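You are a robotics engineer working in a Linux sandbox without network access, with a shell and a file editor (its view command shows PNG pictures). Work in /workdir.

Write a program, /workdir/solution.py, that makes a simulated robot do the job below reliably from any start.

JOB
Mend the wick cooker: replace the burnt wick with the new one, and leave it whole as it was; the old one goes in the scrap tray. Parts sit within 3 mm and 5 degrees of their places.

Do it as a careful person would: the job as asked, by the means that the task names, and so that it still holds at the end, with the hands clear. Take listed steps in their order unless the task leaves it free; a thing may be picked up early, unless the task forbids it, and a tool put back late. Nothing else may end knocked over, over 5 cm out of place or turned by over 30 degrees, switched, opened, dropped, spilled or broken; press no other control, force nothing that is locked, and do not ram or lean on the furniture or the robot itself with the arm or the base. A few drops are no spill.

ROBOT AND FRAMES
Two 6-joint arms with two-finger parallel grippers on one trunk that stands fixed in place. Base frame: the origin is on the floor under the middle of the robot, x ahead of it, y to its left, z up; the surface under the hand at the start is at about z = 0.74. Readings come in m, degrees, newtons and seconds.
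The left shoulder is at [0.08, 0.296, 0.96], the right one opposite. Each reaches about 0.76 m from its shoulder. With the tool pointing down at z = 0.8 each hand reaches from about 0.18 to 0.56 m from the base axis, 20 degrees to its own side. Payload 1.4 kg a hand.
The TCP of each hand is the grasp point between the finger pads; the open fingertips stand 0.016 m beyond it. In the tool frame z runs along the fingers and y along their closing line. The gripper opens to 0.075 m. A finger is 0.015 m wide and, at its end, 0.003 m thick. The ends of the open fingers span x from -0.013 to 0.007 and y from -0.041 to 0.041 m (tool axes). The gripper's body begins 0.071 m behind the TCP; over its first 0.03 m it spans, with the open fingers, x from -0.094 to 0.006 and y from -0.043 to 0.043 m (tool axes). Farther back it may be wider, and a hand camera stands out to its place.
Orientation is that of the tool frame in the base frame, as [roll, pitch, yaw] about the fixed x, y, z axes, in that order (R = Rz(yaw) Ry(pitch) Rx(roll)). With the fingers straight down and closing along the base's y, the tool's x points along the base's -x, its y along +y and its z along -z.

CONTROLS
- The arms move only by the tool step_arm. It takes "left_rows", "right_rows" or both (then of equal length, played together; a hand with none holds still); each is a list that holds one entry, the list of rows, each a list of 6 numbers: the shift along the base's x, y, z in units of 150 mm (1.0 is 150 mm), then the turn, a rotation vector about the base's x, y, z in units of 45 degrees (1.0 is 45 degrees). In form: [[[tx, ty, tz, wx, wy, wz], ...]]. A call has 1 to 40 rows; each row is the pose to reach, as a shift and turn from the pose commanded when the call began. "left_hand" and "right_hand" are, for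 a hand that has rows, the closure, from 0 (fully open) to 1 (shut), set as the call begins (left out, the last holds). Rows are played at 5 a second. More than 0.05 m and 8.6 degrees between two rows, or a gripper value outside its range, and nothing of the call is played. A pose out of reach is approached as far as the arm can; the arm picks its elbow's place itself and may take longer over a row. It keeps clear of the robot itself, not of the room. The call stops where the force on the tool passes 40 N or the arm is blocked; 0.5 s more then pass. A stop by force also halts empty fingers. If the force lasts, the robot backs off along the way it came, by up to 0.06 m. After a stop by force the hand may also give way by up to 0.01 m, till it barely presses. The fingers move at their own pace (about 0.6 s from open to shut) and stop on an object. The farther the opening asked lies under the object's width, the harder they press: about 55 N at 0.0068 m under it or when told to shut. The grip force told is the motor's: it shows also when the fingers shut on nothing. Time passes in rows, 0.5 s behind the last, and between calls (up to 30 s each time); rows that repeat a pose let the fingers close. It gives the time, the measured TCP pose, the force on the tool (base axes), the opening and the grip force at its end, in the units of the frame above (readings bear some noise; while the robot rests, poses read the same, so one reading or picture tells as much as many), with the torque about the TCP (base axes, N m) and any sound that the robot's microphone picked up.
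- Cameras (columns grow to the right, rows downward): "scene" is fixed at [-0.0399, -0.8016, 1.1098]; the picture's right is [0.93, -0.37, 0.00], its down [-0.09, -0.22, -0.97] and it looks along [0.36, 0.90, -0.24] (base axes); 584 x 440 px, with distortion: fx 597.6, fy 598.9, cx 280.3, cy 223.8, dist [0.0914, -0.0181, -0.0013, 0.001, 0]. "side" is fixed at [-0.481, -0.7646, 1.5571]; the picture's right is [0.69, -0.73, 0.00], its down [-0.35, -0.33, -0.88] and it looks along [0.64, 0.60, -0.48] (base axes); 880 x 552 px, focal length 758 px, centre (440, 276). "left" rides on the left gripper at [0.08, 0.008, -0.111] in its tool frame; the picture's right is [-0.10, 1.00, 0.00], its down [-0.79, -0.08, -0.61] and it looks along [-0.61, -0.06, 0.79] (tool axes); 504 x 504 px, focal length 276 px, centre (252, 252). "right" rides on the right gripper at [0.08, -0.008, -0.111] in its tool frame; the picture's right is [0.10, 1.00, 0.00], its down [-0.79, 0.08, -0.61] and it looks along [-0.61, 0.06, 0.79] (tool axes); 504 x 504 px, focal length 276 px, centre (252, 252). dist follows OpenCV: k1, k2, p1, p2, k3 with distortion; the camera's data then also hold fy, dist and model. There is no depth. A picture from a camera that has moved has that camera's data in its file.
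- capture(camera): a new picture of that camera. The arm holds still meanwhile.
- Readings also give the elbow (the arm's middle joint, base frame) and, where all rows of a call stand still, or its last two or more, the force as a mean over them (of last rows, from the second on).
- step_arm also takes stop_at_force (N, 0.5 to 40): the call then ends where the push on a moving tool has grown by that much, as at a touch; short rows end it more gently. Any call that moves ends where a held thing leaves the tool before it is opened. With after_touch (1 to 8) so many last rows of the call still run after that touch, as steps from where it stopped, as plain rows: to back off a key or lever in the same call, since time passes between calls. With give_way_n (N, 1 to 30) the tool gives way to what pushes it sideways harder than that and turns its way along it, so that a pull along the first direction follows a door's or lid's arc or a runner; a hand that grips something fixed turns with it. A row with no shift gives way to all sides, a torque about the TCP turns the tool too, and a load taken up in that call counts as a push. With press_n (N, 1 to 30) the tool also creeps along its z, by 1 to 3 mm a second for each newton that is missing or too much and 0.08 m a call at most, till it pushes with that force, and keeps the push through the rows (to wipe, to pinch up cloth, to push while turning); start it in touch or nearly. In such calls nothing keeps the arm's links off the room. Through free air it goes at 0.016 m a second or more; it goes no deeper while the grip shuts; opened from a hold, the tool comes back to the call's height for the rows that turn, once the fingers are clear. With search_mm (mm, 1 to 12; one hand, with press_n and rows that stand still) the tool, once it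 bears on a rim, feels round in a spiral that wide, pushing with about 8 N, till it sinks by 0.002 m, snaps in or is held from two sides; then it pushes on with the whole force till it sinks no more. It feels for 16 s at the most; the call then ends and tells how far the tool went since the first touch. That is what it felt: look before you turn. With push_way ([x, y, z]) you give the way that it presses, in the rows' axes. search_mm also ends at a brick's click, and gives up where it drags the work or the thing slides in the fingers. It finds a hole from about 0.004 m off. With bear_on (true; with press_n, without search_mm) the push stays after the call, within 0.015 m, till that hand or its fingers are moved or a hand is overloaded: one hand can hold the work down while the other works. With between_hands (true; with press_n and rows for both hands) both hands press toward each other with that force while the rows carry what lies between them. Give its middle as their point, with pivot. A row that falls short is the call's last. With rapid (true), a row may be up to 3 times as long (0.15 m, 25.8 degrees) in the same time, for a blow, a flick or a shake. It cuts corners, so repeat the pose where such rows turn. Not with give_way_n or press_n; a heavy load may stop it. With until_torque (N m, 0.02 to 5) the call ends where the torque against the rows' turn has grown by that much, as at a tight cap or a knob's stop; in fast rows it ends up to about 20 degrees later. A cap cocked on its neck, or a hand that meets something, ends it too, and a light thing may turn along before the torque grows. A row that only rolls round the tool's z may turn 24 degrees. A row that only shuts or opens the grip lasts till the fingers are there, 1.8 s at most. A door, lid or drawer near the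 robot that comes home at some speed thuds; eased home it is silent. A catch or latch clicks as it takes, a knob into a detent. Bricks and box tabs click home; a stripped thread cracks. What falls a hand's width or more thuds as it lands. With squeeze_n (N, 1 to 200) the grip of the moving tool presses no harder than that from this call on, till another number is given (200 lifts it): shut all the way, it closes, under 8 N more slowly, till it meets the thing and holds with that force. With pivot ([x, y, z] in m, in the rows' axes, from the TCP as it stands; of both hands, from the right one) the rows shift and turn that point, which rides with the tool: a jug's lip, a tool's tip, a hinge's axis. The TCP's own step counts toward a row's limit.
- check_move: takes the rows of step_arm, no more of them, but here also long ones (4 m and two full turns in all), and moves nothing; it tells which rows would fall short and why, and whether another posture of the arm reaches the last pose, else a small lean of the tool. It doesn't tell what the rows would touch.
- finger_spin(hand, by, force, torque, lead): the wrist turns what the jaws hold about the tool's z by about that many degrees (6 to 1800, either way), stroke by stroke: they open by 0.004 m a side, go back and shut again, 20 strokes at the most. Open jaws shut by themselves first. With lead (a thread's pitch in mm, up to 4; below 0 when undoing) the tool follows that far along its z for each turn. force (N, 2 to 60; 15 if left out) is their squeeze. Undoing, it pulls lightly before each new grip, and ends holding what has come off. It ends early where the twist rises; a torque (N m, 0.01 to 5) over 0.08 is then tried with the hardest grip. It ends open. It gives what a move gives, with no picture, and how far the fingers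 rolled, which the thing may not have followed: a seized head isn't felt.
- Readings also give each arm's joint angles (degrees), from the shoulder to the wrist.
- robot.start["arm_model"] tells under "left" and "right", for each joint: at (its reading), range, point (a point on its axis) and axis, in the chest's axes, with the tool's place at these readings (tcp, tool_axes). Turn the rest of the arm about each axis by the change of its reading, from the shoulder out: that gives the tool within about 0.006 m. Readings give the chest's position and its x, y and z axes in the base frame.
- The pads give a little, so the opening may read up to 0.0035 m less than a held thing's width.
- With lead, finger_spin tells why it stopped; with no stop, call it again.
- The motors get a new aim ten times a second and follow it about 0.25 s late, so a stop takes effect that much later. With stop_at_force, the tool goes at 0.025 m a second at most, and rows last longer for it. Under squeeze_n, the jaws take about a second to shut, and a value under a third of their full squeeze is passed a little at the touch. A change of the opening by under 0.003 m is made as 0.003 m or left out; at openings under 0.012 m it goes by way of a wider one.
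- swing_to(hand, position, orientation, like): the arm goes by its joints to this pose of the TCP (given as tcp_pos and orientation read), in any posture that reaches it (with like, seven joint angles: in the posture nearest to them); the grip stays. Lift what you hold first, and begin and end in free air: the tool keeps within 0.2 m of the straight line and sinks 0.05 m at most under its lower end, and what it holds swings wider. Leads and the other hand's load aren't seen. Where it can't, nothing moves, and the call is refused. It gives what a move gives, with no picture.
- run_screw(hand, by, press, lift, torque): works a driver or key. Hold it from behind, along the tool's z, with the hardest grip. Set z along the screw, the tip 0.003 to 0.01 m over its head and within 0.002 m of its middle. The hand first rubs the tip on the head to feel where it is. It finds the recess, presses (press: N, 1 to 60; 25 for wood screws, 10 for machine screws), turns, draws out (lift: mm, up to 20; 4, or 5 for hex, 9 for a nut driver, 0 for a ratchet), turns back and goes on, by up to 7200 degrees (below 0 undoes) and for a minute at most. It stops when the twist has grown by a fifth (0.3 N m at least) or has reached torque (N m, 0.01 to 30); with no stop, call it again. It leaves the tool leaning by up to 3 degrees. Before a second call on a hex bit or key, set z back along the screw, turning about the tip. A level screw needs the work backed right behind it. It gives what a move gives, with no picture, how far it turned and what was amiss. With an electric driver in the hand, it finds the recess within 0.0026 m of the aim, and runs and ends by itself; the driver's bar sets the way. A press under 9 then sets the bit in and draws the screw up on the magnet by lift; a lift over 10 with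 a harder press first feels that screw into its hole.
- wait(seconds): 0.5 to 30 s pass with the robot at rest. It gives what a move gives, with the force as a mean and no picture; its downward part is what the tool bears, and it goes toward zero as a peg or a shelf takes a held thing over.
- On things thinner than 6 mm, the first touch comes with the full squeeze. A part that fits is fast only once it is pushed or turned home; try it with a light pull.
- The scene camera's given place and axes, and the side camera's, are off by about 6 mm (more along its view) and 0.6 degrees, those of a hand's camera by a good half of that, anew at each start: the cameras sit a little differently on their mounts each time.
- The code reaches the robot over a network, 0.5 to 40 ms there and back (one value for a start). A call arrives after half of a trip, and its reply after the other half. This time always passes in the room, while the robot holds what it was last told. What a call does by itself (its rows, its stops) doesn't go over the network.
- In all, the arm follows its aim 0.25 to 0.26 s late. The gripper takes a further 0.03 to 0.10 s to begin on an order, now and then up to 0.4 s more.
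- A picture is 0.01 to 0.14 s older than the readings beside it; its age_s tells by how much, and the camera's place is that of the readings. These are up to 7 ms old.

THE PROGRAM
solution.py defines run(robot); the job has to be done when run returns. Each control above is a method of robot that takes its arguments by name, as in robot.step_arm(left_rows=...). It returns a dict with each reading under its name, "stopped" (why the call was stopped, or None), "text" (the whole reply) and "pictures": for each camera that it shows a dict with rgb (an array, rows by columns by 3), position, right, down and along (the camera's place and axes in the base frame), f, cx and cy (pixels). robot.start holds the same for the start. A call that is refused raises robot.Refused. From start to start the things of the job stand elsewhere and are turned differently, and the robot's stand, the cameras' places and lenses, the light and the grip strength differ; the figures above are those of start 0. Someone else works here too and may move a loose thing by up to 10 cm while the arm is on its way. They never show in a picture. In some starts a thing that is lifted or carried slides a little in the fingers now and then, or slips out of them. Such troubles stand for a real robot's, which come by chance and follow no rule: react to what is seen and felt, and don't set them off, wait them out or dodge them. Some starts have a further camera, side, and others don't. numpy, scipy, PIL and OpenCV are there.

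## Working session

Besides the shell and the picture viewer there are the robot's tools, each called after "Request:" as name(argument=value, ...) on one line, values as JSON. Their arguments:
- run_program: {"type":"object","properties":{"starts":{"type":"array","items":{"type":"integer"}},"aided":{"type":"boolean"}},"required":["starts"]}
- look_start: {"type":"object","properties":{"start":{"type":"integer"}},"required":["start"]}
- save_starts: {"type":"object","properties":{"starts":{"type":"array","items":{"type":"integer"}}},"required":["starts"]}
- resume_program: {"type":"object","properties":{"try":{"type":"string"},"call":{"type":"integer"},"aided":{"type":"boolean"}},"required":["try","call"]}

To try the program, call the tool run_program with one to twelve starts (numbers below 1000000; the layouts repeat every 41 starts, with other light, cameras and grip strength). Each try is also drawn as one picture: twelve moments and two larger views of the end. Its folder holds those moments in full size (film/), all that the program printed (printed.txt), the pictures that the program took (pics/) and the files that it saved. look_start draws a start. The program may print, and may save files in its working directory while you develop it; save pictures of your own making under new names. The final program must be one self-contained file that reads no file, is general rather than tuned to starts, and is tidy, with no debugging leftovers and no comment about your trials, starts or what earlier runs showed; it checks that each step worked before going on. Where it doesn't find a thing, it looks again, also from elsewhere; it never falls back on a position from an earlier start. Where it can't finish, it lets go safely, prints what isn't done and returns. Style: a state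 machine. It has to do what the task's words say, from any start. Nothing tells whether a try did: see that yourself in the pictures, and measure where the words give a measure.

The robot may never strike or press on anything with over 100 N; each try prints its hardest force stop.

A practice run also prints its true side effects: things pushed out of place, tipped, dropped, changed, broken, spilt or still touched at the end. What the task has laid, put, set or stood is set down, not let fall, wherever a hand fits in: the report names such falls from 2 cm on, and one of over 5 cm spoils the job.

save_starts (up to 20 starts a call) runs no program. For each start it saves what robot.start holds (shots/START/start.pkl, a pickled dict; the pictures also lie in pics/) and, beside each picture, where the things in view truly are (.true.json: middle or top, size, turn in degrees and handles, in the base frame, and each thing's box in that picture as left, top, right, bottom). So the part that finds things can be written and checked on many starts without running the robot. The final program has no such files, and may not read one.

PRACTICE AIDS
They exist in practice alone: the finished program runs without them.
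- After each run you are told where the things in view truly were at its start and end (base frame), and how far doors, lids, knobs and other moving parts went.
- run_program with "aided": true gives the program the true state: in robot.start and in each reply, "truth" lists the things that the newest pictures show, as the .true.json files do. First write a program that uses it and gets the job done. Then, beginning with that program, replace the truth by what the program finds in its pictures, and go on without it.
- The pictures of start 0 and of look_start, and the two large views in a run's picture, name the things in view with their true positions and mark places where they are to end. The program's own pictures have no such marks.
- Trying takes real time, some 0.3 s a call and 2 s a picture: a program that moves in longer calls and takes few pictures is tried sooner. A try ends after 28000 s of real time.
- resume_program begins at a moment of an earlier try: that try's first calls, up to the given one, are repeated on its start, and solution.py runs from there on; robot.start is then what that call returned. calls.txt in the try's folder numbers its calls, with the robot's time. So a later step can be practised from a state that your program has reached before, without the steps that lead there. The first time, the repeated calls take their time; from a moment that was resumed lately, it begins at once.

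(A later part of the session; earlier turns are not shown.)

```bash
cd /workdir && ls && cat mk.sh && cat dev.py && wc -l src/*.py && awk 'length>120' src/*.py | head
```

```text
ba.py
baf.py
calib.py
dev.py
dims.json
dry.py
e1.py
e10.py
e11.py
e2.py
e3.py
e4.py
e5.py
e6.py
e7.py
e8.py
e9.py
ev.sh
ex_base.py
ex_dis.py
ex_id.py
ex_sag.py
fo.py
fr.py
fr2.py
kin.py
lg.sh
lib.py
mk.sh
mont.py
obs0.pkl
obs8.pkl
old
pics
plot.py
pu.py
runs
shots
sim.py
solution.py
src
start0
sub.py
t1.py
t10.py
t11.py
t12.py
t13.py
t14.py
t15.py
t16.py
t17.py
t18.py
t19.py
t2.py
t20.py
t21.py
t22.py
t23.py
t24.py
t25.py
t26.py
t27.py
t28.py
t29.py
t3.py
t30.py
t31.py
t32.py
t33.py
t34.py
t35.py
t36.py
t37.py
t4.py
t5.py
t6.py
t7.py
t8.py
t9.py
tab.py
v
vw.py
#!/bin/sh
cd /workdir
python3 - "$1" <<'PY'
import glob,sys,ast
text='\n\n\n'.join(open(f).read().strip('\n') for f in sorted(glob.glob('src/*.py')))+'\n'
if sys.argv[1]!='final': text+=open('dev.py').read()
ast.parse(text); open('solution.py','w').write(text); print(text.count('\n'),'lines',sys.argv[1] or 'dev')
PY


# ======== development logging
import pickle as _pk, time as _tm, traceback as _tb
np.set_printoptions(suppress=True,precision=1,linewidth=200,formatter={'float':lambda x:'%.1f'%x})
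_K=np.repeat([1e3,57.3],3); _L=open('log.txt','w'); _views=[]; _st={'n':0,'t':0,'t0':_tm.time()}
def _log(*a): print(f"[{_st['n']} {_st['t']:.0f}s]",*a,file=_L,flush=True)
def _wrap(cls,name,before=None,after=None):
    f=getattr(cls,name); static=isinstance(cls.__dict__[name],staticmethod)
    def g(*a,**k):
        c=before(*a,**k) if before else None
        r=f(*a,**k)
        if after: after(r,c,*a,**k)
        return r
    g.__name__=name; setattr(cls,name,staticmethod(g) if static else g)
def _snap(things): return [(t.name,None if t.parent is None else getattr(t.parent,'name','arm_'+getattr(t.parent,'side','')),t.local) for t in things]
def _look(v,c,sc,arm):
    _views.append(dict(call=_st['n'],side=arm.side,reading=arm.reading,offsets=arm.offsets,doubt=arm.doubt,mount=arm.mount,opening=arm.opening,things=_snap(sc.things),last={t.name:t.last_seen for t in sc.things},fallen=[t.name for t in sc.things if t.fallen],focal=v.focal,centre=v.centre)); v.rec=_views[-1]; _st['sc']=sc
    _log('LOOK',len(_views)-1,arm.side,arm.place[:3,3]*1e3)
_wrap(Scene,'look',after=_look)
def _acc(r,c,f):
    v=f.view; v.rec['after']=(v.arm.offsets,_snap(v.things)); out=[]
    for t,p in zip(f.free,c):
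        s=f'{t.name} q{f.matches[t]:.2f}'+('' if p is None else f' d{difference(t.local,p)*_K}' )
        if t.parent is None: s+=f' at{t.place[:2,3]*1e3} {turn_of(t.place):.1f}'+(f' z{(t.place[2,3]-TABLE)*1e3:.0f} tilt{tilt_of(t.place):.0f}' if t.fallen or tilt_of(t.place)>1 else '')
        elif isinstance(t.parent,Arm) and _st['sc'].cooker.known and np.linalg.norm((t.place-_st['sc'].cooker.place)[:2,3])<.03: o=inverse(_st['sc'].cooker.place)@t.place; s+=f' REL{o[:3,3]*1e3} tilt{tilt_of(o):.1f} turn{turn_of(o):.1f}'
        elif isinstance(t.parent,Arm): s+=f' z{(t.place[2,3]-TABLE)*1e3:.1f} tilt{tilt_of(t.place):.1f}'
        else: s+=f' loc{t.local[:3,3]*1e3} tilt{tilt_of(t.local):.1f} turn{turn_of(t.local):.1f}'
        out.append(s)
    _log('   fit',' | '.join(out),'off',np.degrees(v.arm.offsets))
_wrap(Fit,'accept',lambda f:[t.local for t in f.free],_acc)
_oab=Scene.accept_best
def _accept_best(sc,fits,least=FAIR_MATCH):
    fits=list(fits); r=_oab(sc,fits,least)
    if not r: _log('   nofit',[t.name for t in fits[0].free] if fits else '',sorted([round(float(f.quality),2) for f in fits])[::-1][:6])
    return r
Scene.accept_best=_accept_best
_wrap(Scene,'measure_mount',after=lambda r,c,v:_log('   mount',round(r[0],2),difference(r[1],v.arm.mount)*_K))
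_wrap(Arm,'follow',lambda a,p:a.q,lambda r,c,a,p:_log('  follow',a.side[0],len(p),'err',difference(a.place,a.chain.forward(p[-1])[0])[:3]*1e3,'jerr',np.degrees(a.q-p[-1])*10,'run',np.degrees(p[-1]-c)))
_pul=[]; _calls=[]
_DROPS=1; _KEYS=['panO','chiO','burO','newO','chiI','panI']
_ofollow=Arm.follow
def _follow(a,path):
    if _DROPS and a.load and len(path)>=14 and not a.load.tipped:
        rng=_st.setdefault('rng',np.random.default_rng(int(abs(a.robot.start['left_joint angles'][1]*1e3+a.robot.start['left_wrist_force'][0]*1e4+a.robot.start['right_tcp_pos'][0]*1e5))))
        ck=_st['sc'].cooker.place; feet=np.array([(a.chain.forward(q)[0]@a.load.local)[:3,3] for q in path]); r=np.linalg.norm((feet-ck[:3,3])[:,:2],axis=1)
        w=np.where((r>.015)&(r<.1+a.load.radius),1,.05); w[:2]=0; w[-1]=0
        if 'keys' not in _st: _st['keys']=list(rng.choice(_KEYS,_DROPS,replace=False))
        key=a.load.name[:3]+('I' if _st['sc'].is_home(_st['sc'].fresh) else 'O')
        if key in _st['keys'] and w.max()==1:
            _st['keys'].remove(key)
            k=rng.choice(len(path),p=w/w.sum()); _st['drops']=_st.get('drops',0)+1
            _ofollow(a,path[:k+1]); msg=f'TEST DROP {a.load.name} r{r[k]*1e3:.0f} z{(feet[k,2]-TABLE)*1e3:.0f}'
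            a.grip(min(a.opening+.008,OPEN),rows=2); _ofollow(a,path[k+1:k+4]); raise Trouble(msg)
    _ofollow(a,path)
Arm.follow=_follow
_wrap(Arm,'pulse',lambda a,ch:(a.q,a.place,a.stuck.copy()),lambda r,c,a,ch:(_pul.append((a.side,ch,a.q-c[0],c[2],c[0],a.load and a.load.name)),_st.get('in') or _log('  pulse want',(a.jacobian@ch)[:3]*1e3,'got',difference(a.place,c[1])[:3]*1e3)))
_wrap(Arm,'settle',lambda a,T,w,point=(0,0,0):(_st.__setitem__('in',1),_st['n'],a.miss(T,w,point)),lambda r,c,a,T,w,point=(0,0,0):(_st.__setitem__('in',0),_log(f'  settle {c[2]:.1f}->{a.miss(T,w,point):.1f} in {_st["n"]-c[1]}',a.error(T,point)*_K)))
_wrap(Arm,'grip',after=lambda r,c,a,o,*x,**k:_log('  grip',a.side[0],o,'->',a.opening))
def _pl(p,c,pl,part,*x,**k):
    if p is None: return _log(' plan',part.name,'NONE')
    T=p.place@p.grasp; _log(' plan',part.name,p.arm.side,f'cost {p.cost:.1f} lean {180-tilt_of(T):.0f} swing {wrap(heading_of(T)-p.arm.heading_to(T[:3,3])):.0f} to',getattr(p.parent,'name','table'),p.place[:3,3]*1e3)
_wrap(Planner,'plan',after=_pl)
for _n in('pick','set_down','seat','search','recover'): _wrap(Hands,_n,lambda h,*a,_n=_n,**k:_log('==',_n,*[getattr(x,'name',getattr(x,'side','')) for x in a]))
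_wrap(Job,'inspect',lambda j:_log('== inspect'))
_ti=Trouble.__init__
def _tinit(s,m): _ti(s,m); _log('!!TROUBLE',m)
Trouble.__init__=_tinit
class _R:
    def __init__(s,r): s.r=r; s.start=r.start; s.Refused=r.Refused
    def __getattr__(s,n):
        def g(**k):
            _st['n']+=1
            try: r=getattr(s.r,n)(**k)
            except s.r.Refused as e: _log('!!REFUSED',e); raise
            _st['t']=r.get('time_s') or _st['t']
            if n!='capture': _calls.append((_st['n'],k,{a:b for a,b in r.items() if a!='pictures'},[(p.name,p.parent.side) for p in _st['sc'].parts if isinstance(p.parent,Arm)]))
            txt=[l for l in r['text'].split('\n') if any(w in l.lower() for w in('sound','heard','short','thud','click'))]
            if txt or r.get('stopped'): _log('!!TEXT',r.get('stopped'),txt)
            return r
        return g
def run(robot):
    job=Job(_R(robot)); _st['sc']=job.scene
    try: job.run()
    except Exception: _tb.print_exc(file=_L); print(_tb.format_exc()[-600:])
    finally:
        print('calls',_st['n'],'looks',len(_views),'robot s',_st['t'],'real s',round(_tm.time()-_st['t0']),'cpu',round(_tm.process_time()))
        _pk.dump(dict(views=_views,pulses=_pul,calls=_calls,bare=job.scene.table.bare,start={k:v for k,v in robot.start.items() if k not in('pictures','truth')}),open('rec.pkl','wb')); _L.flush()
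    46 src/00_head.py
   114 src/10_geom.py
   132 src/20_shape.py
   219 src/25_parts.py
   334 src/30_view.py
    51 src/40_chain.py
   194 src/45_arm.py
   314 src/50_scene.py
   345 src/60_plan.py
   279 src/70_skills.py
   173 src/80_job.py
  2201 total
```

```bash
cd /workdir && ./mk.sh final && cat src/00_head.py src/45_arm.py src/80_job.py
```

```text
2205 lines final
"""Mends the wick cooker.

The pan support and the chimney are set aside, the burnt wick goes into the scrap tray, the new wick onto the wick
tube, and the chimney and the pan support go back as they were.

Things are found by fitting their outlines to the pictures of the hand cameras; the same fits calibrate the arms.
The state machine (Job, at the end) takes each step from where things were last seen, so a part that has slipped
or has been moved is simply sought and taken again.

Lengths are in metres and angles in degrees, except for joint angles and rotation vectors. A pose is a 4 x 4 matrix.
"""

import collections
import contextlib
import functools
import itertools

import cv2
import numpy as np
from scipy.linalg import block_diag
from scipy.ndimage import maximum_filter1d
from scipy.spatial import ConvexHull
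from scipy.spatial.transform import Rotation

TABLE = 0.74            # height of the table top
TABLE_MIDDLE = (0.45, 0.0)
OPEN = 0.075            # widest opening of a gripper

# The cooker, measured from the middle of its foot; its control knob points along -y.
DECK = 0.055
COLLAR_TOP = 0.069
TUBE_TOP = 0.099
LEG_TOP = 0.140
PIN_TOP = 0.152
LEG_CIRCLE = 0.0791
LEG_ANGLES = (90, 210, 330)
BAR_ANGLES = (30, 150, 270)

# The round bodies of its parts: bore, radius and height.
SUPPORT_RING = (0.068, 0.090, 0.0058)
CHIMNEY_TUBE = (0.0353, 0.0391, 0.0795)
WICK_TUBE = (0.0231, 0.028, 0.050)

TRAY_SIZE = np.array([0.148, 0.118, 0.029])
TRAY_FLOOR = 0.004

COARSE = spread(0.004, 0.005, 2, 3)
FINE = spread(0.0014, 0.002, 1.2, 1.5)
FINEST = spread(0.0007, 0.0025, 0.8, 0.6)


class Arm:
    """One arm with its hand and camera.

    Its joints read wrong by offsets that are learnt from pictures. They also sag and stick, so each command
    leads its joint by what the load and the friction take, and the last millimetres are made by short pulses."""

    PLAY = np.radians([0.42, 0.23, 1.07, 1.3, 1.0, 0.78])           # what friction takes from a moving joint
    PLAY_PER_LEVER = np.radians([0, 3.3, 0, 0, 0, 0])
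    PLAY_PER_NEWTON = np.radians([0, 0.08, 0, 0, 0, 0])
    SAG_PER_LEVER = np.radians([0, 0.55, 0.85, 0, 0, 0])
    COMPLIANCE = 1 / np.array([80, 80, 80, 14, 10, 10])             # radians per N m
    BREAKAWAY = np.array([2.6, 1.58, 1.55, 1.2, 1.45, 1.65])        # the least pulse that moves a joint, in plays
    PULSE_GAIN = np.array([0.65, 0.8, 0.6, 0.42, 0.42, 0.5])
    PULSE_SCATTER = np.radians([0.09, 0.3, 0.24, 0.12, 0.05, 0.08])
    LONGEST_PULSE = np.radians(0.7)
    STILL = np.radians(0.12)
    LIMIT_MARGIN = np.radians([[5, 5], [5, 5], [24, 5], [5, 5], [8, 8], [5, 5]]) * [1, -1]

    def __init__(self, robot, side):
        self.robot, self.side = robot, side
        self.chain = Chain(robot.start, side)
        self.offsets = np.zeros(6)
        self.doubt = np.diag(np.radians([1.0, 1.5, 1.5, 3.0, 2.0, 2.0]) ** 2)
        self.read(robot.start)
        self.aim, self.adrift = self.reading, True
        self.looked_from = self.q
        self.stuck = np.zeros(6)
        self.mount = self.load = None

    def read(self, reply):
        position, orientation, angles = self.readings = [
            list(reply[f"{self.side}_{name}"]) for name in ("tcp_pos", "orientation", "joint angles")]
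        tool = pose(position, Rotation.from_euler("xyz", orientation, degrees=True).as_matrix())
        self.reading = self.chain.refine(tool, np.radians(angles)[self.chain.used])
        self.opening = reply[self.side + "_opening"]
        self.calibrate(self.offsets)

    def anchor(self):
        """Commands the very pose that the arm reads. Rows only change the command, which is unknown after a stop."""
        (position, orientation, angles), here = self.readings, self.reading
        with contextlib.suppress(self.robot.Refused):
            self.read(self.robot.swing_to(hand=self.side, position=position, orientation=orientation, like=angles))
            self.aim, self.adrift = here, False

    def calibrate(self, offsets):
        self.offsets, self.q = offsets, self.reading + offsets
        self.place, self.jacobian = self.chain.forward(self.q)

    def picture(self):
        picture = self.robot.capture(camera=self.side)["pictures"][self.side]
        if self.mount is None:
            axes = squared([picture[key] for key in ("right", "down", "along")]).T
            self.mount = inverse(self.chain.forward(self.reading)[0]) @ pose(picture["position"], axes)
        drift = 0.001 + 0.008 * np.linalg.norm(self.q - self.looked_from)
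        self.doubt = self.doubt + np.eye(6) * drift ** 2
        self.looked_from = self.q
        return picture

    def heading_to(self, point):
        return bearing(point - self.chain.points[0])

    def distance_to(self, point):
        return float(np.linalg.norm((point - self.chain.points[0])[:2]))

    def joints(self, target, near=None):
        """Joint angles for a pose of the tool, well within the limits, or None."""
        if near is None:
            near = np.radians([-self.heading_to(target[:3, 3]), 20, 85, 45, 90, 0])
        q, miss = self.chain.solve(target, near)
        low, high = (self.chain.limits + self.LIMIT_MARGIN).T
        free = (q >= np.minimum(low, self.q - 0.01)) & (q <= np.maximum(high, self.q + 0.01))
        return q if miss < 0.001 and free.all() else None

    def line(self, target, pace, start=None):
        """Joint angles along the straight way to the pose, or None where it can't be kept."""
        q = self.q if start is None else start
        begin = self.chain.forward(q)[0]
        step = difference(target, begin)
        n = int(max(np.linalg.norm(step[:3]), 0.25 * np.linalg.norm(step[3:])) / pace) + 1
        path = []
        for k in range(n):
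            q = self.joints(nudged(begin, step * (k + 1) / n), q)
            if q is None:
                return None
            path.append(q)
        return path

    def friction(self, q):
        """The lead that holds the arm and its load at q, and the further lead that keeps each joint moving."""
        tool, jacobian = self.chain.forward(q)
        sag, play = self.SAG_PER_LEVER * jacobian[2], self.PLAY + self.PLAY_PER_LEVER * np.abs(jacobian[2])
        if self.load:
            lift = self.load.weight * UP
            sag += self.COMPLIANCE * (np.r_[lift, np.cross(tool[:3, :3] @ self.load.local[:3, 3], lift)] @ jacobian)
            play += self.PLAY_PER_NEWTON * self.load.weight
        return sag, play

    def command(self, aims, **options):
        """Plays joint aims as rows."""
        joints, poses = [self.aim], [self.chain.forward(self.aim)[0]]
        for aim in aims:
            aim = np.clip(aim - self.offsets, *(self.chain.limits + [0.005, -0.005]).T)
            step = difference(self.chain.forward(aim)[0], poses[-1])
            n = int(max(np.linalg.norm(step[:3]) / 0.045, np.linalg.norm(step[3:]) / np.radians(7.8))) + 1
            for q in np.linspace(joints[-1], aim, n + 1)[1:]:
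                joints.append(q)
                poses.append(self.chain.forward(q)[0])
        for first in range(0, len(poses) - 1, 40):
            steps = [difference(T, poses[first]) for T in poses[first + 1:first + 41]]
            rows = [(step / np.repeat([0.15, np.pi / 4], 3)).tolist() for step in steps]
            reply = self.robot.step_arm(**{self.side + "_rows": [rows]}, **options)
            self.read(reply)
            self.aim = joints[first + len(rows)]
            if reply["stopped"] or "short" in reply["text"] or "commanded pose is now" in reply["text"]:
                self.aim, self.adrift = self.reading, True
                raise Trouble(f"the {self.side} arm {reply['stopped'] or 'fell short'}")

    def follow(self, path):
        """Runs along a list of joint angles and ends with the commands relaxed."""
        if self.adrift:
            self.anchor()
        path = np.array([self.q, *path])
        ways = np.zeros_like(path)
        for joint in range(6):
            mark = 0
            for k in range(1, len(path)):
                change = path[k, joint] - path[mark, joint]
                if abs(change) > self.STILL:
                    ways[mark + 1:k + 1, joint], mark = np.sign(change), k
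            ways[mark + 1:, joint] = ways[mark, joint]
        ways[0] = 0.8 * ways[1]
        sags, plays = np.array([self.friction(q) for q in path]).swapaxes(0, 1)
        aims = list(path + sags + ways * plays)
        self.command(aims + [aims[-1], aims[-1], path[-1] + sags[-1]])

    def move(self, target, pace=0.01):
        path = self.line(target, pace)
        if path is None:
            raise Trouble(f"the {self.side} arm can't reach far enough")
        self.follow(path)

    def pulse(self, change):
        """Shifts the joints a little; where that is less than a stick-slip jump, by a brief command."""
        before, size = self.q, np.abs(change)
        sag, play = self.friction(before)
        way, brief = np.sign(change) * (size > np.radians(0.04)), size < self.LONGEST_PULSE
        lead = np.where(brief, self.BREAKAWAY * play + size / self.PULSE_GAIN, play + size) + self.stuck
        rest, push = before + sag, way * lead
        self.command([rest + push * ~brief] * (1 if brief.all() else 3) + [rest + push, rest + way * size / 2])
        idle = way * (self.q - before) < 0.3 * size
        self.stuck = np.where(way == 0, self.stuck, np.minimum(self.stuck + 0.2 * play, 0.8 * play) * idle)

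    def error(self, target, point=(0, 0, 0)):
        """The shift of a point of the tool, and the turn, that are missing to the pose."""
        return np.r_[apply(target, point) - apply(self.place, point), difference(target, self.place)[3:]]

    def miss(self, target, tolerance, point=(0, 0, 0)):
        """The largest of the errors, in tolerances."""
        return float(np.abs(self.error(target, point) / tolerance).max())

    def steer(self, target, tolerance, point=(0, 0, 0)):
        """One pulse toward the pose, by those joints that gain more than they scatter. False if none would."""
        moves, turns = self.jacobian[:3], self.jacobian[3:]
        effect = np.vstack([moves + np.cross(turns.T, self.place[:3, :3] @ point).T, turns]) / tolerance[:, None]
        error = self.error(target, point) / tolerance
        scatter = (np.linalg.norm(effect, axis=0) * self.PULSE_SCATTER) ** 2

        def option(used):
            change = np.linalg.lstsq(effect * used, error, rcond=None)[0] * used
            return np.sum((error - effect @ change) ** 2) + scatter @ used, change

        change = min(map(option, itertools.product((0, 1), repeat=6)), key=lambda pair: pair[0])[1]
        if change.any():
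            self.pulse(change * min(1, 0.04 / np.abs(change).max()))
        return change.any()

    def settle(self, target, tolerance, point=(0, 0, 0)):
        """Brings the tool, and above all the given point of it, to the pose."""
        if self.miss(target, COARSE, point) > 2:
            self.move(target, 0.008)
        for _ in range(8):
            if self.miss(target, tolerance, point) < 1 or not self.steer(target, tolerance, point):
                break

    def grip(self, opening, force=200, rows=5):
        closure = float(np.clip(1 - opening / OPEN, 0, 1))
        rest = self.q + self.friction(self.q)[0]
        self.command([rest] * rows, **{self.side + "_hand": closure}, squeeze_n=force)



# ---------------------------------------------------------------- the job

class Job:
    """The state machine. Each state does one step, checks it and names the next state."""

    def __init__(self, robot):
        self.robot = robot
        self.hands = Hands(robot)
        self.scene, self.planner = self.hands.scene, self.hands.planner
        self.limits = {self.find: 6, self.take: 12, self.set_down: 10, self.fit: 8, self.decide: 40, self.recover: 20}
        self.visits = collections.Counter()
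        self.restart = self.prepare
        self.part = self.plan = None
        self.tries_with_grasp = 0

    def run(self):
        state = self.prepare
        while state:
            self.visits[state, self.part] += 1
            if self.visits[state, self.part] > self.limits.get(state, 4):
                state = self.give_up
            try:
                state = state()
            except (Trouble, self.robot.Refused) as trouble:
                print(f"{state.__name__}: {trouble}")
                state = self.recover

    def attempt(self):
        """A context for steps after which the next one is to be tried whatever came of them."""
        return contextlib.suppress(Trouble, self.robot.Refused)

    def prepare(self):
        """Takes both arms aside and finds where each camera sits on its hand."""
        for arm in self.hands.arms:
            mounts = [self.scene.measure_mount(self.scene.look(arm))]
            self.hands.rest(arm)
            mounts.append(self.scene.measure_mount(self.scene.look(arm)))
            arm.mount = max(mounts, key=lambda mount: mount[0])[1]
        self.restart = self.survey
        return self.survey

    def survey(self):
        """Finds the cooker, the tray, the new wick and the free table, and calibrates both arms on them."""
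        hands, scene, complete = self.hands, self.scene, True
        for arm, turns in zip(hands.arms, ((20, 55, -15), (40, 5))):
            arm.grip(0.01)
            for inward in turns:
                view = hands.look_from(arm, hands.lookout(arm, inward))
                scene.calibrate(view)
                for thing in (scene.cooker, scene.tray, scene.fresh):
                    if not thing.known:
                        scene.find(view, thing)
                scene.map_table(view)
                complete &= scene.cooker.known
        if not scene.cooker.known:
            hands.search(scene.cooker)
        if complete:
            self.restart = self.decide
        return self.restart

    def next_move(self):
        """The part to move next and where it goes (None: aside on the table); no part if all are home."""
        scene = self.scene
        order = [scene.burnt, scene.fresh, scene.chimney, scene.support]
        part = next((part for part in order if not scene.is_home(part)), None)
        if part is None:
            return None, None
        in_hand = [other for other in order if isinstance(other.parent, Arm)]
        in_the_way = [other for other in order[:order.index(part):-1] if other.parent is scene.cooker]
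        needs_cooker = scene.cooker in (part.parent, scene.home(part))
        askew = [other for other in order[::-1]
                 if other.fallen and tilt_of(other.place) > 10 and not scene.is_home(other)]
        first = (in_hand + askew + in_the_way * needs_cooker + [part])[0]
        needs_new_grasp = first.tipped or in_hand and self.tries_with_grasp >= 3
        return first, scene.home(part) if first is part and not needs_new_grasp else None

    def decide(self):
        """Chooses the next step from where things are now."""
        if not all(thing.known for thing in self.scene.things):
            return self.find
        self.part, home = self.next_move()
        if self.part is None:
            return self.inspect
        self.plan = self.planner.plan(self.part, home, in_stages=self.visits[self.set_down, self.part] < 4)
        if self.plan is None:
            return self.reconsider
        if self.part.parent is not self.plan.arm:
            return self.take
        return self.fit if self.plan.parent is self.scene.cooker else self.set_down

    def reconsider(self):
        """No grasp reaches the part: scrap that lies in the tray may stay there, anything else is sought anew."""
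        part = self.part
        if part is self.scene.burnt and part.parent is self.scene.tray:
            part.fallen = False
            return self.decide
        if not isinstance(part.parent, Arm):
            part.lose()
        raise Trouble(f"there is no way to move the {part.name}")

    def find(self):
        """Looks for the first thing whose place isn't known."""
        self.hands.search(next(thing for thing in self.scene.things if not thing.known))
        return self.decide

    def take(self):
        """Picks the part up; the grasp counts as failed until it has worked."""
        self.tries_with_grasp = 0
        self.part.failed_grasps.append(self.part.place @ self.plan.grasp)
        self.hands.pick(self.plan.arm, self.part, self.plan.grasp)
        self.part.failed_grasps.clear()
        return self.decide

    def set_down(self):
        """Stands the part on the table or in the tray; the spot counts as failed until it has worked."""
        self.part.failed_spots.append(self.plan.place[:3, 3])
        self.hands.set_down(self.plan.arm, self.plan.parent, self.plan.place)
        self.part.failed_spots.pop()
        return self.decide

    def fit(self):
        """Puts the part in its place on the cooker."""
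        self.tries_with_grasp += 1
        self.hands.seat(self.plan.arm, self.plan.place)
        return self.decide

    def recover(self):
        """After a trouble: takes stock of both hands and goes on from there."""
        for arm in self.hands.arms:
            with self.attempt():
                self.hands.recover(arm)
        return self.restart

    def inspect(self):
        """A last look at the cooker and at the tray."""
        scene = self.scene
        for parts in ((scene.support, scene.chimney), (scene.burnt,)):
            for arm, tool in itertools.islice(self.planner.outlooks(parts[0].place[:3, 3]), 1):
                view = self.hands.look_from(arm, tool)
                for part in parts:
                    self.hands.measure(arm, part, view)
        return self.withdraw if all(map(scene.is_home, scene.parts)) else self.decide

    def withdraw(self):
        """Takes the hands clear of the finished work."""
        for arm in self.hands.arms:
            self.hands.rest(arm)
        print("The cooker has its new wick and is whole again; the burnt wick is in the scrap tray.")

    def give_up(self):
        """Sets down what is held, takes the hands away and tells what is left to do."""
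        hands, scene = self.hands, self.scene
        for arm in hands.arms:
            with self.attempt():
                plan = arm.load and self.planner.plan(arm.load, None)
                if plan:
                    hands.set_down(arm, None, plan.place)
            with self.attempt():
                if arm.load:
                    any(hands.lower(arm, arm.place) for _ in range(12))
                    hands.release(arm, scene.bearer(arm.load, arm.load.place))
            with self.attempt():
                hands.rest(arm)
        left = [f"the {part.name} isn't in its place" for part in scene.parts if not scene.is_home(part)]
        if scene.burnt.parent is scene.cooker:
            left.append("the cooker still has its burnt wick")
        print("Not done:", "; ".join(left) or "the last check")


def run(robot):
    Job(robot).run()
```

```bash
cd /workdir && cat src/70_skills.py
```

```text
# ---------------------------------------------------------------- handling

class Hands:
    """Looking, picking, setting down and seating, each checked by a picture."""

    def __init__(self, robot):
        self.arms = [Arm(robot, "left"), Arm(robot, "right")]
        self.scene = Scene()
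        self.planner = Planner(self.scene, self.arms)

    # ---- getting about

    def travel(self, arm, target):
        legs = self.planner.route(arm, target)
        if legs is None:
            raise Trouble(f"the {arm.side} hand has no clear way")
        for leg in legs:
            arm.follow(leg)
            end = arm.chain.forward(leg[-1])[0]
            for _ in range(3):
                if leg is not legs[-1] and arm.miss(end, COARSE) > 1.5:
                    arm.move(end)

    def adjust(self, arm, target):
        """Goes to a pose that a picture has just corrected: straight if it is close by, else by a planned way."""
        if arm.miss(target, COARSE) > 4:
            self.travel(arm, target)
        elif arm.miss(target, COARSE) > 0.5:
            arm.move(target)

    @staticmethod
    def lookout(arm, inward):
        """A high pose near the shoulder, turned toward the other arm by so many degrees."""
        heading = inward if arm.side == "right" else -inward
        return pose([*(arm.chain.points[0] + polar(0.26, heading))[:2], 1.03], tool_rotation(heading, 12))

    def rest(self, arm):
        target = self.lookout(arm, -45)
        if np.linalg.norm((target - arm.place)[:3, 3]) > 0.04:
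            self.travel(arm, target)

    def make_way_for(self, arm):
        for other in self.arms:
            if other is not arm:
                self.rest(other)

    def look_from(self, arm, tool):
        self.make_way_for(arm)
        self.travel(arm, tool)
        return self.scene.look(arm)

    # ---- seeing

    def measure(self, arm, thing, view=None):
        """Measures a thing and what carries it from where the hand is. True if a part in the hand showed as well."""
        scene, view = self.scene, view or self.scene.look(arm)
        load_seen = arm.load is not None and self.check_load(arm, view)
        base, free = thing.lineage()[-1], scene.freedoms(thing)
        if not scene.refit(view, free):
            lost = thing if thing is not base and scene.refit(view, scene.freedoms(base)) else base
            if lost is base or not scene.refit(view, free):
                lost.lose()
                raise Trouble(f"the {lost.name} isn't where it was")
        scene.map_table(view)
        return load_seen

    def check_load(self, arm, view=None):
        """Makes sure that the fingers hold their part, and measures how it lies there. True if it showed."""
        if not arm.load.fills(arm.opening):
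            raise Trouble(f"the {arm.load.name} isn't between the fingers")
        return self.scene.refit_load(view or self.scene.look(arm))

    def views(self, looks):
        """Pictures from those of the arms and poses that can be got to."""
        return (self.look_from(arm, tool) for arm, tool in looks if self.planner.route(arm, tool) is not None)

    def search_views(self, thing):
        """Pictures of the place where the thing was last seen, of the far side of the table, and of all of it."""
        near = ()
        if thing.last_seen is not None:
            x, y = spot = thing.last_seen[:2, 3]
            yield self.scene.look(min(self.arms, key=lambda arm: np.linalg.norm(arm.place[:2, 3] - spot)))
            near = self.planner.outlooks([x, y, TABLE + 0.04])
            yield from self.views(itertools.islice(near, 2))
            for aside in (0, 0.25, -0.25):
                yield from self.views(itertools.islice(self.planner.outlooks([0.62, y + aside, TABLE + 0.04]), 1))
        yield from self.views((arm, self.lookout(arm, inward)) for arm in self.arms for inward in (-20, 10, 35, 60))
        yield from self.views(near)

    def search(self, thing):
        """Looks for a thing all over the table. One that has fallen has to be seen from two sides."""
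        fallen = thing.fallen
        for view in self.search_views(thing):
            thing.fallen = fallen
            if self.scene.find(view, thing) and (not thing.fallen or self.confirm(thing, view.eye)):
                return
        raise Trouble(f"the {thing.name} can't be found")

    def confirm(self, part, first_eye):
        """Looks at a part that has just been found from another side, if there is one from which it shows."""
        middle = apply(part.place, part.shape.middle)
        looks = ((arm, tool) for arm, tool in self.planner.outlooks(middle)
                 if angle_between(apply(tool, arm.mount[:3, 3]) - middle, first_eye - middle) > 15)
        for view in itertools.islice(self.views(looks), 3):
            if view.shown(part) > 0.65:
                return self.scene.find_again(view, part)
        return True

    # ---- taking and leaving

    def pick(self, arm, part, grasp):
        """Brings the fingers around the part in stages, each aimed by a picture, and lifts it."""
        planned = part.place

        def place():
            """Where the part is; where the fingers take it by something round, its spin is left out."""
            unspun = pose(part.place[:3, 3], swing(planned[:3, 2], part.place[:3, 2]) @ planned[:3, :3])
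            return part.place if part is self.scene.support else unspun

        def tool_at(height):
            tool = place() @ grasp
            return shifted(tool, height * unit(UP - tool[2, 1] * tool[:3, 1]))

        def measure():
            self.measure(arm, part)
            if np.abs(difference(place(), planned) / spread(0.035, 0.015, 8, 12)).max() > 1:
                raise Trouble(f"the {part.name} has been moved")
            if not part.fallen and arm.chain.solve(tool_at(0), arm.q)[0][2] < np.radians(35):
                raise Trouble(f"the {part.name} is too far out for this grasp")

        self.make_way_for(arm)
        self.travel(arm, tool_at(HOVER))
        arm.grip(part.opening)
        measure()
        for height, tolerance in ((part.top - part.pad + 0.018, COARSE * 0.75), (0.0, FINE)):
            arm.move(tool_at(height), 0.008)
            for _ in range(3):
                arm.settle(tool_at(height), tolerance)
                measure()
                if arm.miss(tool_at(height), tolerance) < 1.6:
                    break
            if arm.miss(tool_at(height), COARSE) > 1.3:
                raise Trouble(f"the fingers don't get around the {part.name}")
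        arm.grip(0, part.force, rows=8)
        on_cooker = part.parent is self.scene.cooker
        part.put(part.place, arm)
        arm.load, part.fallen = part, False
        self.check_load(arm)
        self.lift(arm, part, on_cooker)

    def lift(self, arm, part, on_cooker):
        """Draws the held part off the cooker along its axis, straightened if need be, or lifts it off its bed."""
        cooker = self.scene.cooker
        local = inverse(cooker.place) @ part.place
        on_axis = on_cooker and np.linalg.norm(local[:2, 3]) < 0.02 and tilt_of(local) < 30
        if on_axis:
            begin = cooker.place @ pose(local[2, 3] * UP, rot_z(turn_of(local)))
            rise = max(part.clear - local[2, 3], 0.02)
        else:
            begin, rise = part.place, 0.035
        arm.move(shifted(begin, 0.01 * UP) @ inverse(part.local), 0.004)
        for _ in range(3):
            arm.move(shifted(begin, rise * UP) @ inverse(part.local), 0.005)
            if not self.check_load(arm):
                raise Trouble(f"the {part.name} doesn't show in the hand")
            if part.place[2, 3] > begin[2, 3] + rise - 0.01:
                break
        path = not on_axis and self.planner.way_out(arm)
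        if path:
            arm.follow(path)
            self.check_load(arm)

    def lower(self, arm, tool):
        """Lowers the load to the pose and on till the arm lags behind, as it does when the load is borne."""
        for depth in np.arange(0.004, 0.037, 0.004):
            target = shifted(tool, -depth * UP)
            arm.move(target, 0.004)
            if arm.place[2, 3] - target[2, 3] > 0.0055:
                return True
        return False

    def release(self, arm, parent):
        part, tool = arm.load, arm.place
        arm.load = None
        part.put(part.place, parent)
        arm.grip(part.opening, part.force)
        arm.move(shifted(tool, HOVER * UP), 0.008)

    def set_down(self, arm, parent, place):
        """Stands the held part on the table or in the tray."""
        part, local = arm.load, place if parent is None else inverse(parent.place) @ place

        def tool_at(height):
            return shifted(local if parent is None else parent.place @ local, height * UP) @ inverse(part.local)

        hover = 0.035 if parent is None else TRAY_SIZE[2] + HEADROOM
        self.travel(arm, tool_at(hover))
        if parent is None:
            self.check_load(arm)
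        else:
            self.measure(arm, parent)
        self.adjust(arm, tool_at(hover))
        arm.move(tool_at(0.012), 0.006)
        borne = self.lower(arm, tool_at(0))
        if not borne or self.check_load(arm) and arm.place[2, 3] > tool_at(0.012)[2, 3]:
            raise Trouble(f"the {part.name} can't stand there")
        self.release(arm, parent)
        part.local = pose([*part.local[:2, 3], local[2, 3]], local[:3, :3])
        part.fallen = part.tipped
        self.measure(arm, part)

    def seat(self, arm, place):
        """Lines the held part up over its seat by the camera, eases it in and lowers it home."""
        part, cooker = arm.load, self.scene.cooker
        turn = turn_of(inverse(cooker.place) @ place)

        def tool_at(height):
            return cooker.place @ pose(height * UP, rot_z(turn)) @ inverse(part.local)

        def offset():
            return inverse(cooker.place) @ part.place

        def measure():
            if not self.measure(arm, cooker):
                raise Trouble(f"the {part.name} doesn't show in the hand")

        def line_up(height, tolerance):
            for _ in range(5):
                arm.settle(tool_at(height), tolerance, part.local[:3, 3])
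                measure()
                if arm.miss(tool_at(height), tolerance, part.local[:3, 3]) < 1.5:
                    return

        self.travel(arm, tool_at(part.clear))
        measure()
        self.adjust(arm, tool_at(part.clear))
        if part.clear - part.entry > 0.04:
            line_up(part.clear - 0.01, FINE)
        arm.move(tool_at(part.entry + 0.01), 0.006)
        measure()
        turn = turn if part.period else turn_of(offset())
        line_up(part.entry + 0.005, FINEST)
        for _ in range(14):
            height, foot = offset()[2, 3], part.local[:3, 3]
            if height < part.entry - 0.005:
                break
            if arm.miss(tool_at(height), FINEST, foot) < 2 or not arm.steer(tool_at(height), FINEST, foot):
                arm.pulse(arm.chain.solve(tool_at(height - 0.003), arm.q)[0] - arm.q)
        measure()
        if offset()[2, 3] > part.entry - 0.003:
            raise Trouble(f"the {part.name} doesn't enter its seat")
        for extra in (0.002, 0.005, 0.009):
            arm.move(tool_at(part.seat - extra), 0.004)
            measure()
            if offset()[2, 3] < part.seat + 0.0012:
                break
        if offset()[2, 3] > part.seat + 0.004:
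            raise Trouble(f"the {part.name} doesn't go home")
        self.release(arm, cooker)
        part.local = pose(part.seat * UP, rot_z(turn_of(part.local)))
        self.measure(arm, part)

    def recover(self, arm):
        """After a trouble: finds out what the hand holds and takes it up a little."""
        part = arm.load
        if part:
            arm.grip(0, part.force, rows=8)
            if part.fills(arm.opening):
                self.check_load(arm)
            else:
                arm.load, part.fallen = None, True
                part.lose()
                arm.grip(part.opening)
        low = part.place[2, 3] < TABLE + part.clear if arm.load else arm.place[2, 3] < CRUISE
        path = low and arm.line(shifted(arm.place, 0.04 * UP), 0.006)
        if path:
            arm.follow(path)
```

View /workdir/start0/pics/000_scene.png

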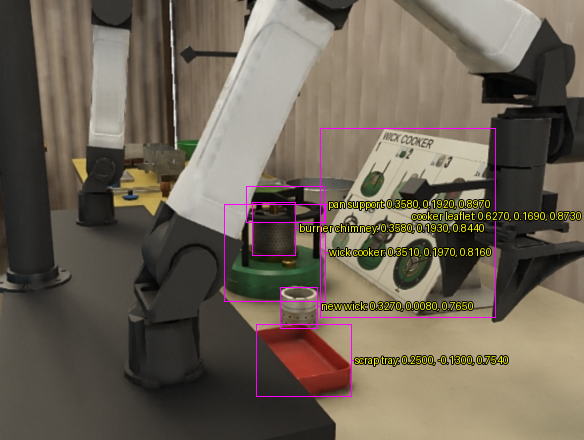

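```bash
cd /workdir && sed -i 's/^_DROPS=1;/_DROPS=0;/' dev.py && grep -n '^_DROPS' dev.py && ./mk.sh
```

```text
41:_DROPS=0; _KEYS=['panO','chiO','burO','newO','chiI','panI']
2293 lines dev
```

Request:
run_program(starts=[329,330,331,332,333,334,335,336])

```text
start 329: the program ran to its end; ended at 372 s after 220 calls; force stops 0; side effects: none; picture: runs/027_start329/film.png
truly, at the start (base frame, m): wick cooker middle [0.455, 0.27, 0.816], turned -126.0 degrees; new wick middle [0.551, 0.068, 0.765], turned 54.0 degrees; burner chimney middle [0.461, 0.266, 0.844], turned -126.0 degrees; pan support middle [0.462, 0.265, 0.897], turned -126.0 degrees; burnt wick middle [0.461, 0.266, 0.82], turned -126.0 degrees; stove scrap top [0.4, -0.08, 0.744], turned -90.0 degrees; scrap tray middle [0.4, -0.08, 0.754], turned -90.0 degrees
truly, at the end (base frame, m): wick cooker middle [0.455, 0.27, 0.816], turned -126.0 degrees; new wick middle [0.462, 0.266, 0.82], turned 73.0 degrees; burner chimney middle [0.46, 0.265, 0.844], turned -126.0 degrees; pan support middle [0.462, 0.265, 0.897], turned -125.0 degrees; burnt wick middle [0.4, -0.079, 0.769], turned -169.0 degrees; stove scrap top [0.4, -0.08, 0.744], turned -90.0 degrees
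The cooker has its new wick and is whole again; the burnt wick is in the scrap tray.
calls 220 looks 69 robot s 372.3 real s 476 cpu 27

start 330: the program ran to its end; ended at 395 s after 230 calls; force stops 0; side effects: none; picture: runs/027_start330/film.png
truly, at the start (base frame, m): wick cooker middle [0.51, 0.355, 0.816], turned -156.0 degrees; new wick middle [0.526, 0.109, 0.765], turned -12.0 degrees; burner chimney middle [0.513, 0.348, 0.844], turned -156.0 degrees; pan support middle [0.513, 0.347, 0.897], turned -156.0 degrees; burnt wick middle [0.513, 0.348, 0.82], turned -156.0 degrees; stove scrap top [0.4, -0.03, 0.744], turned -90.0 degrees; scrap tray middle [0.4, -0.03, 0.754], turned -90.0 degrees
truly, at the end (base frame, m): wick cooker middle [0.51, 0.355, 0.816], turned -156.0 degrees; new wick middle [0.513, 0.348, 0.82], turned 41.0 degrees; burner chimney middle [0.512, 0.348, 0.844], turned -156.0 degrees; pan support middle [0.514, 0.348, 0.897], turned -156.0 degrees; burnt wick middle [0.399, -0.031, 0.769], turned 132.0 degrees; stove scrap top [0.4, -0.03, 0.744], turned -90.0 degrees
take: the new wick isn't where it was
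The cooker has its new wick and is whole again; the burnt wick is in the scrap tray.
calls 230 looks 73 robot s 395.2 real s 507 cpu 39

start 331: the program ran to its end; ended at 434 s after 246 calls; force stops 0; side effects: none; picture: runs/027_start331/film.png
truly, at the start (base frame, m): wick cooker middle [0.461, 0.144, 0.816], turned -123.0 degrees; new wick middle [0.555, -0.217, 0.765], turned -53.0 degrees; burner chimney middle [0.468, 0.14, 0.844], turned -123.0 degrees; pan support middle [0.468, 0.14, 0.897], turned -123.0 degrees; burnt wick middle [0.468, 0.14, 0.82], turned -123.0 degrees; stove scrap top [0.4, -0.18, 0.744], turned -90.0 degrees; scrap tray middle [0.4, -0.18, 0.754], turned -90.0 degrees
truly, at the end (base frame, m): wick cooker middle [0.461, 0.144, 0.816], turned -123.0 degrees; new wick middle [0.468, 0.14, 0.82], turned 26.0 degrees; burner chimney middle [0.469, 0.141, 0.844], turned -123.0 degrees; pan support middle [0.468, 0.14, 0.897], turned -122.0 degrees; burnt wick middle [0.401, -0.182, 0.769], turned -178.0 degrees; stove scrap top [0.4, -0.18, 0.744], turned -90.0 degrees; scrap tray middle [0.4, -0.18, 0.754], turned -90.0 degrees
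The cooker has its new wick and is whole again; the burnt wick is in the scrap tray.
calls 246 looks 78 robot s 434.3 real s 549 cpu 32

start 332: the program ran to its end; ended at 390 s after 231 calls; force stops 0; side effects: none; picture: runs/027_start332/film.png
truly, at the start (base frame, m): wick cooker middle [0.434, 0.181, 0.816], turned -71.0 degrees; new wick middle [0.487, -0.067, 0.765], turned -176.0 degrees; burner chimney middle [0.441, 0.183, 0.844], turned -71.0 degrees; pan support middle [0.441, 0.184, 0.897], turned -71.0 degrees; burnt wick middle [0.441, 0.183, 0.82], turned -71.0 degrees; stove scrap top [0.3, -0.18, 0.744], turned -90.0 degrees; scrap tray middle [0.3, -0.18, 0.754], turned -90.0 degrees
truly, at the end (base frame, m): wick cooker middle [0.434, 0.181, 0.816], turned -71.0 degrees; new wick middle [0.44, 0.183, 0.82], turned -152.0 degrees; burner chimney middle [0.44, 0.183, 0.844], turned -71.0 degrees; pan support middle [0.441, 0.184, 0.897], turned -71.0 degrees; burnt wick middle [0.299, -0.178, 0.769], turned -119.0 degrees; stove scrap top [0.3, -0.18, 0.744], turned -90.0 degrees; scrap tray middle [0.3, -0.18, 0.754], turned -90.0 degrees
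The cooker has its new wick and is whole again; the burnt wick is in the scrap tray.
calls 231 looks 71 robot s 389.7 real s 499 cpu 33

start 333: the program ran to its end; ended at 391 s after 225 calls; force stops 0; side effects: none; picture: runs/027_start333/film.png
truly, at the start (base frame, m): wick cooker middle [0.472, 0.242, 0.816], turned -132.0 degrees; new wick middle [0.393, 0.034, 0.765], turned 122.0 degrees; burner chimney middle [0.478, 0.237, 0.844], turned -132.0 degrees; pan support middle [0.479, 0.236, 0.897], turned -132.0 degrees; burnt wick middle [0.478, 0.237, 0.82], turned -132.0 degrees; stove scrap top [0.4, -0.13, 0.744], turned -90.0 degrees; scrap tray middle [0.4, -0.13, 0.754], turned -90.0 degrees
truly, at the end (base frame, m): wick cooker middle [0.472, 0.242, 0.816], turned -132.0 degrees; new wick middle [0.478, 0.236, 0.82], turned 155.0 degrees; burner chimney middle [0.478, 0.235, 0.844], turned -132.0 degrees; pan support middle [0.479, 0.236, 0.897], turned -132.0 degrees; burnt wick middle [0.401, -0.131, 0.769], turned -177.0 degrees; stove scrap top [0.4, -0.13, 0.744], turned -90.0 degrees
The cooker has its new wick and is whole again; the burnt wick is in the scrap tray.
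calls 225 looks 69 robot s 390.6 real s 501 cpu 36

start 334: the program ran to its end; ended at 371 s after 217 calls; force stops 0; side effects: none; picture: runs/027_start334/film.png
truly, at the start (base frame, m): wick cooker middle [0.441, 0.12, 0.816], turned -79.0 degrees; new wick middle [0.414, -0.037, 0.765], turned -89.0 degrees; burner chimney middle [0.448, 0.121, 0.844], turned -79.0 degrees; pan support middle [0.449, 0.122, 0.897], turned -79.0 degrees; burnt wick middle [0.448, 0.121, 0.82], turned -79.0 degrees; stove scrap top [0.35, -0.18, 0.744], turned -90.0 degrees; scrap tray middle [0.35, -0.18, 0.754], turned -90.0 degrees
truly, at the end (base frame, m): wick cooker middle [0.441, 0.12, 0.816], turned -79.0 degrees; new wick middle [0.448, 0.122, 0.82], turned -71.0 degrees; burner chimney middle [0.449, 0.122, 0.844], turned -79.0 degrees; pan support middle [0.448, 0.122, 0.897], turned -79.0 degrees; burnt wick middle [0.35, -0.179, 0.769], turned -113.0 degrees; stove scrap top [0.35, -0.18, 0.744], turned -90.0 degrees; scrap tray middle [0.35, -0.18, 0.754], turned -90.0 degrees
take: the pan support has been moved
The cooker has its new wick and is whole again; the burnt wick is in the scrap tray.
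calls 217 looks 71 robot s 370.6 real s 481 cpu 33

start 335: the program ran to its end; ended at 477 s after 275 calls; force stops 0; side effects: none; picture: runs/027_start335/film.png
truly, at the start (base frame, m): wick cooker middle [0.475, 0.11, 0.816], turned -25.0 degrees; new wick middle [0.578, -0.254, 0.765], turned 68.0 degrees; burner chimney middle [0.478, 0.117, 0.844], turned -25.0 degrees; pan support middle [0.478, 0.118, 0.897], turned -25.0 degrees; burnt wick middle [0.478, 0.117, 0.82], turned -25.0 degrees; stove scrap top [0.4, -0.23, 0.744], turned -90.0 degrees; scrap tray middle [0.4, -0.23, 0.754], turned -90.0 degrees
truly, at the end (base frame, m): wick cooker middle [0.475, 0.11, 0.816], turned -25.0 degrees; new wick middle [0.477, 0.117, 0.82], turned 121.0 degrees; burner chimney middle [0.477, 0.118, 0.844], turned -25.0 degrees; pan support middle [0.478, 0.118, 0.897], turned -25.0 degrees; burnt wick middle [0.398, -0.233, 0.769], turned -73.0 degrees; stove scrap top [0.4, -0.23, 0.744], turned -90.0 degrees; scrap tray middle [0.4, -0.23, 0.754], turned -90.0 degrees
The cooker has its new wick and is whole again; the burnt wick is in the scrap tray.
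calls 275 looks 86 robot s 476.7 real s 594 cpu 35

start 336: the program ran to its end; ended at 392 s after 227 calls; force stops 0; side effects: none; picture: runs/027_start336/film.png
truly, at the start (base frame, m): wick cooker middle [0.389, 0.145, 0.816], turned -45.0 degrees; new wick middle [0.497, -0.065, 0.765], turned -139.0 degrees; burner chimney middle [0.394, 0.15, 0.844], turned -45.0 degrees; pan support middle [0.395, 0.15, 0.897], turned -45.0 degrees; burnt wick middle [0.394, 0.15, 0.82], turned -45.0 degrees; stove scrap top [0.35, -0.13, 0.744], turned -90.0 degrees; scrap tray middle [0.35, -0.13, 0.754], turned -90.0 degrees
truly, at the end (base frame, m): wick cooker middle [0.389, 0.145, 0.816], turned -45.0 degrees; new wick middle [0.394, 0.15, 0.82], turned -143.0 degrees; burner chimney middle [0.393, 0.15, 0.844], turned -45.0 degrees; pan support middle [0.394, 0.151, 0.897], turned -45.0 degrees; burnt wick middle [0.348, -0.129, 0.769], turned -56.0 degrees; stove scrap top [0.35, -0.13, 0.744], turned -90.0 degrees
The cooker has its new wick and is whole again; the burnt wick is in the scrap tray.
calls 227 looks 71 robot s 392.0 real s 515 cpu 36
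```

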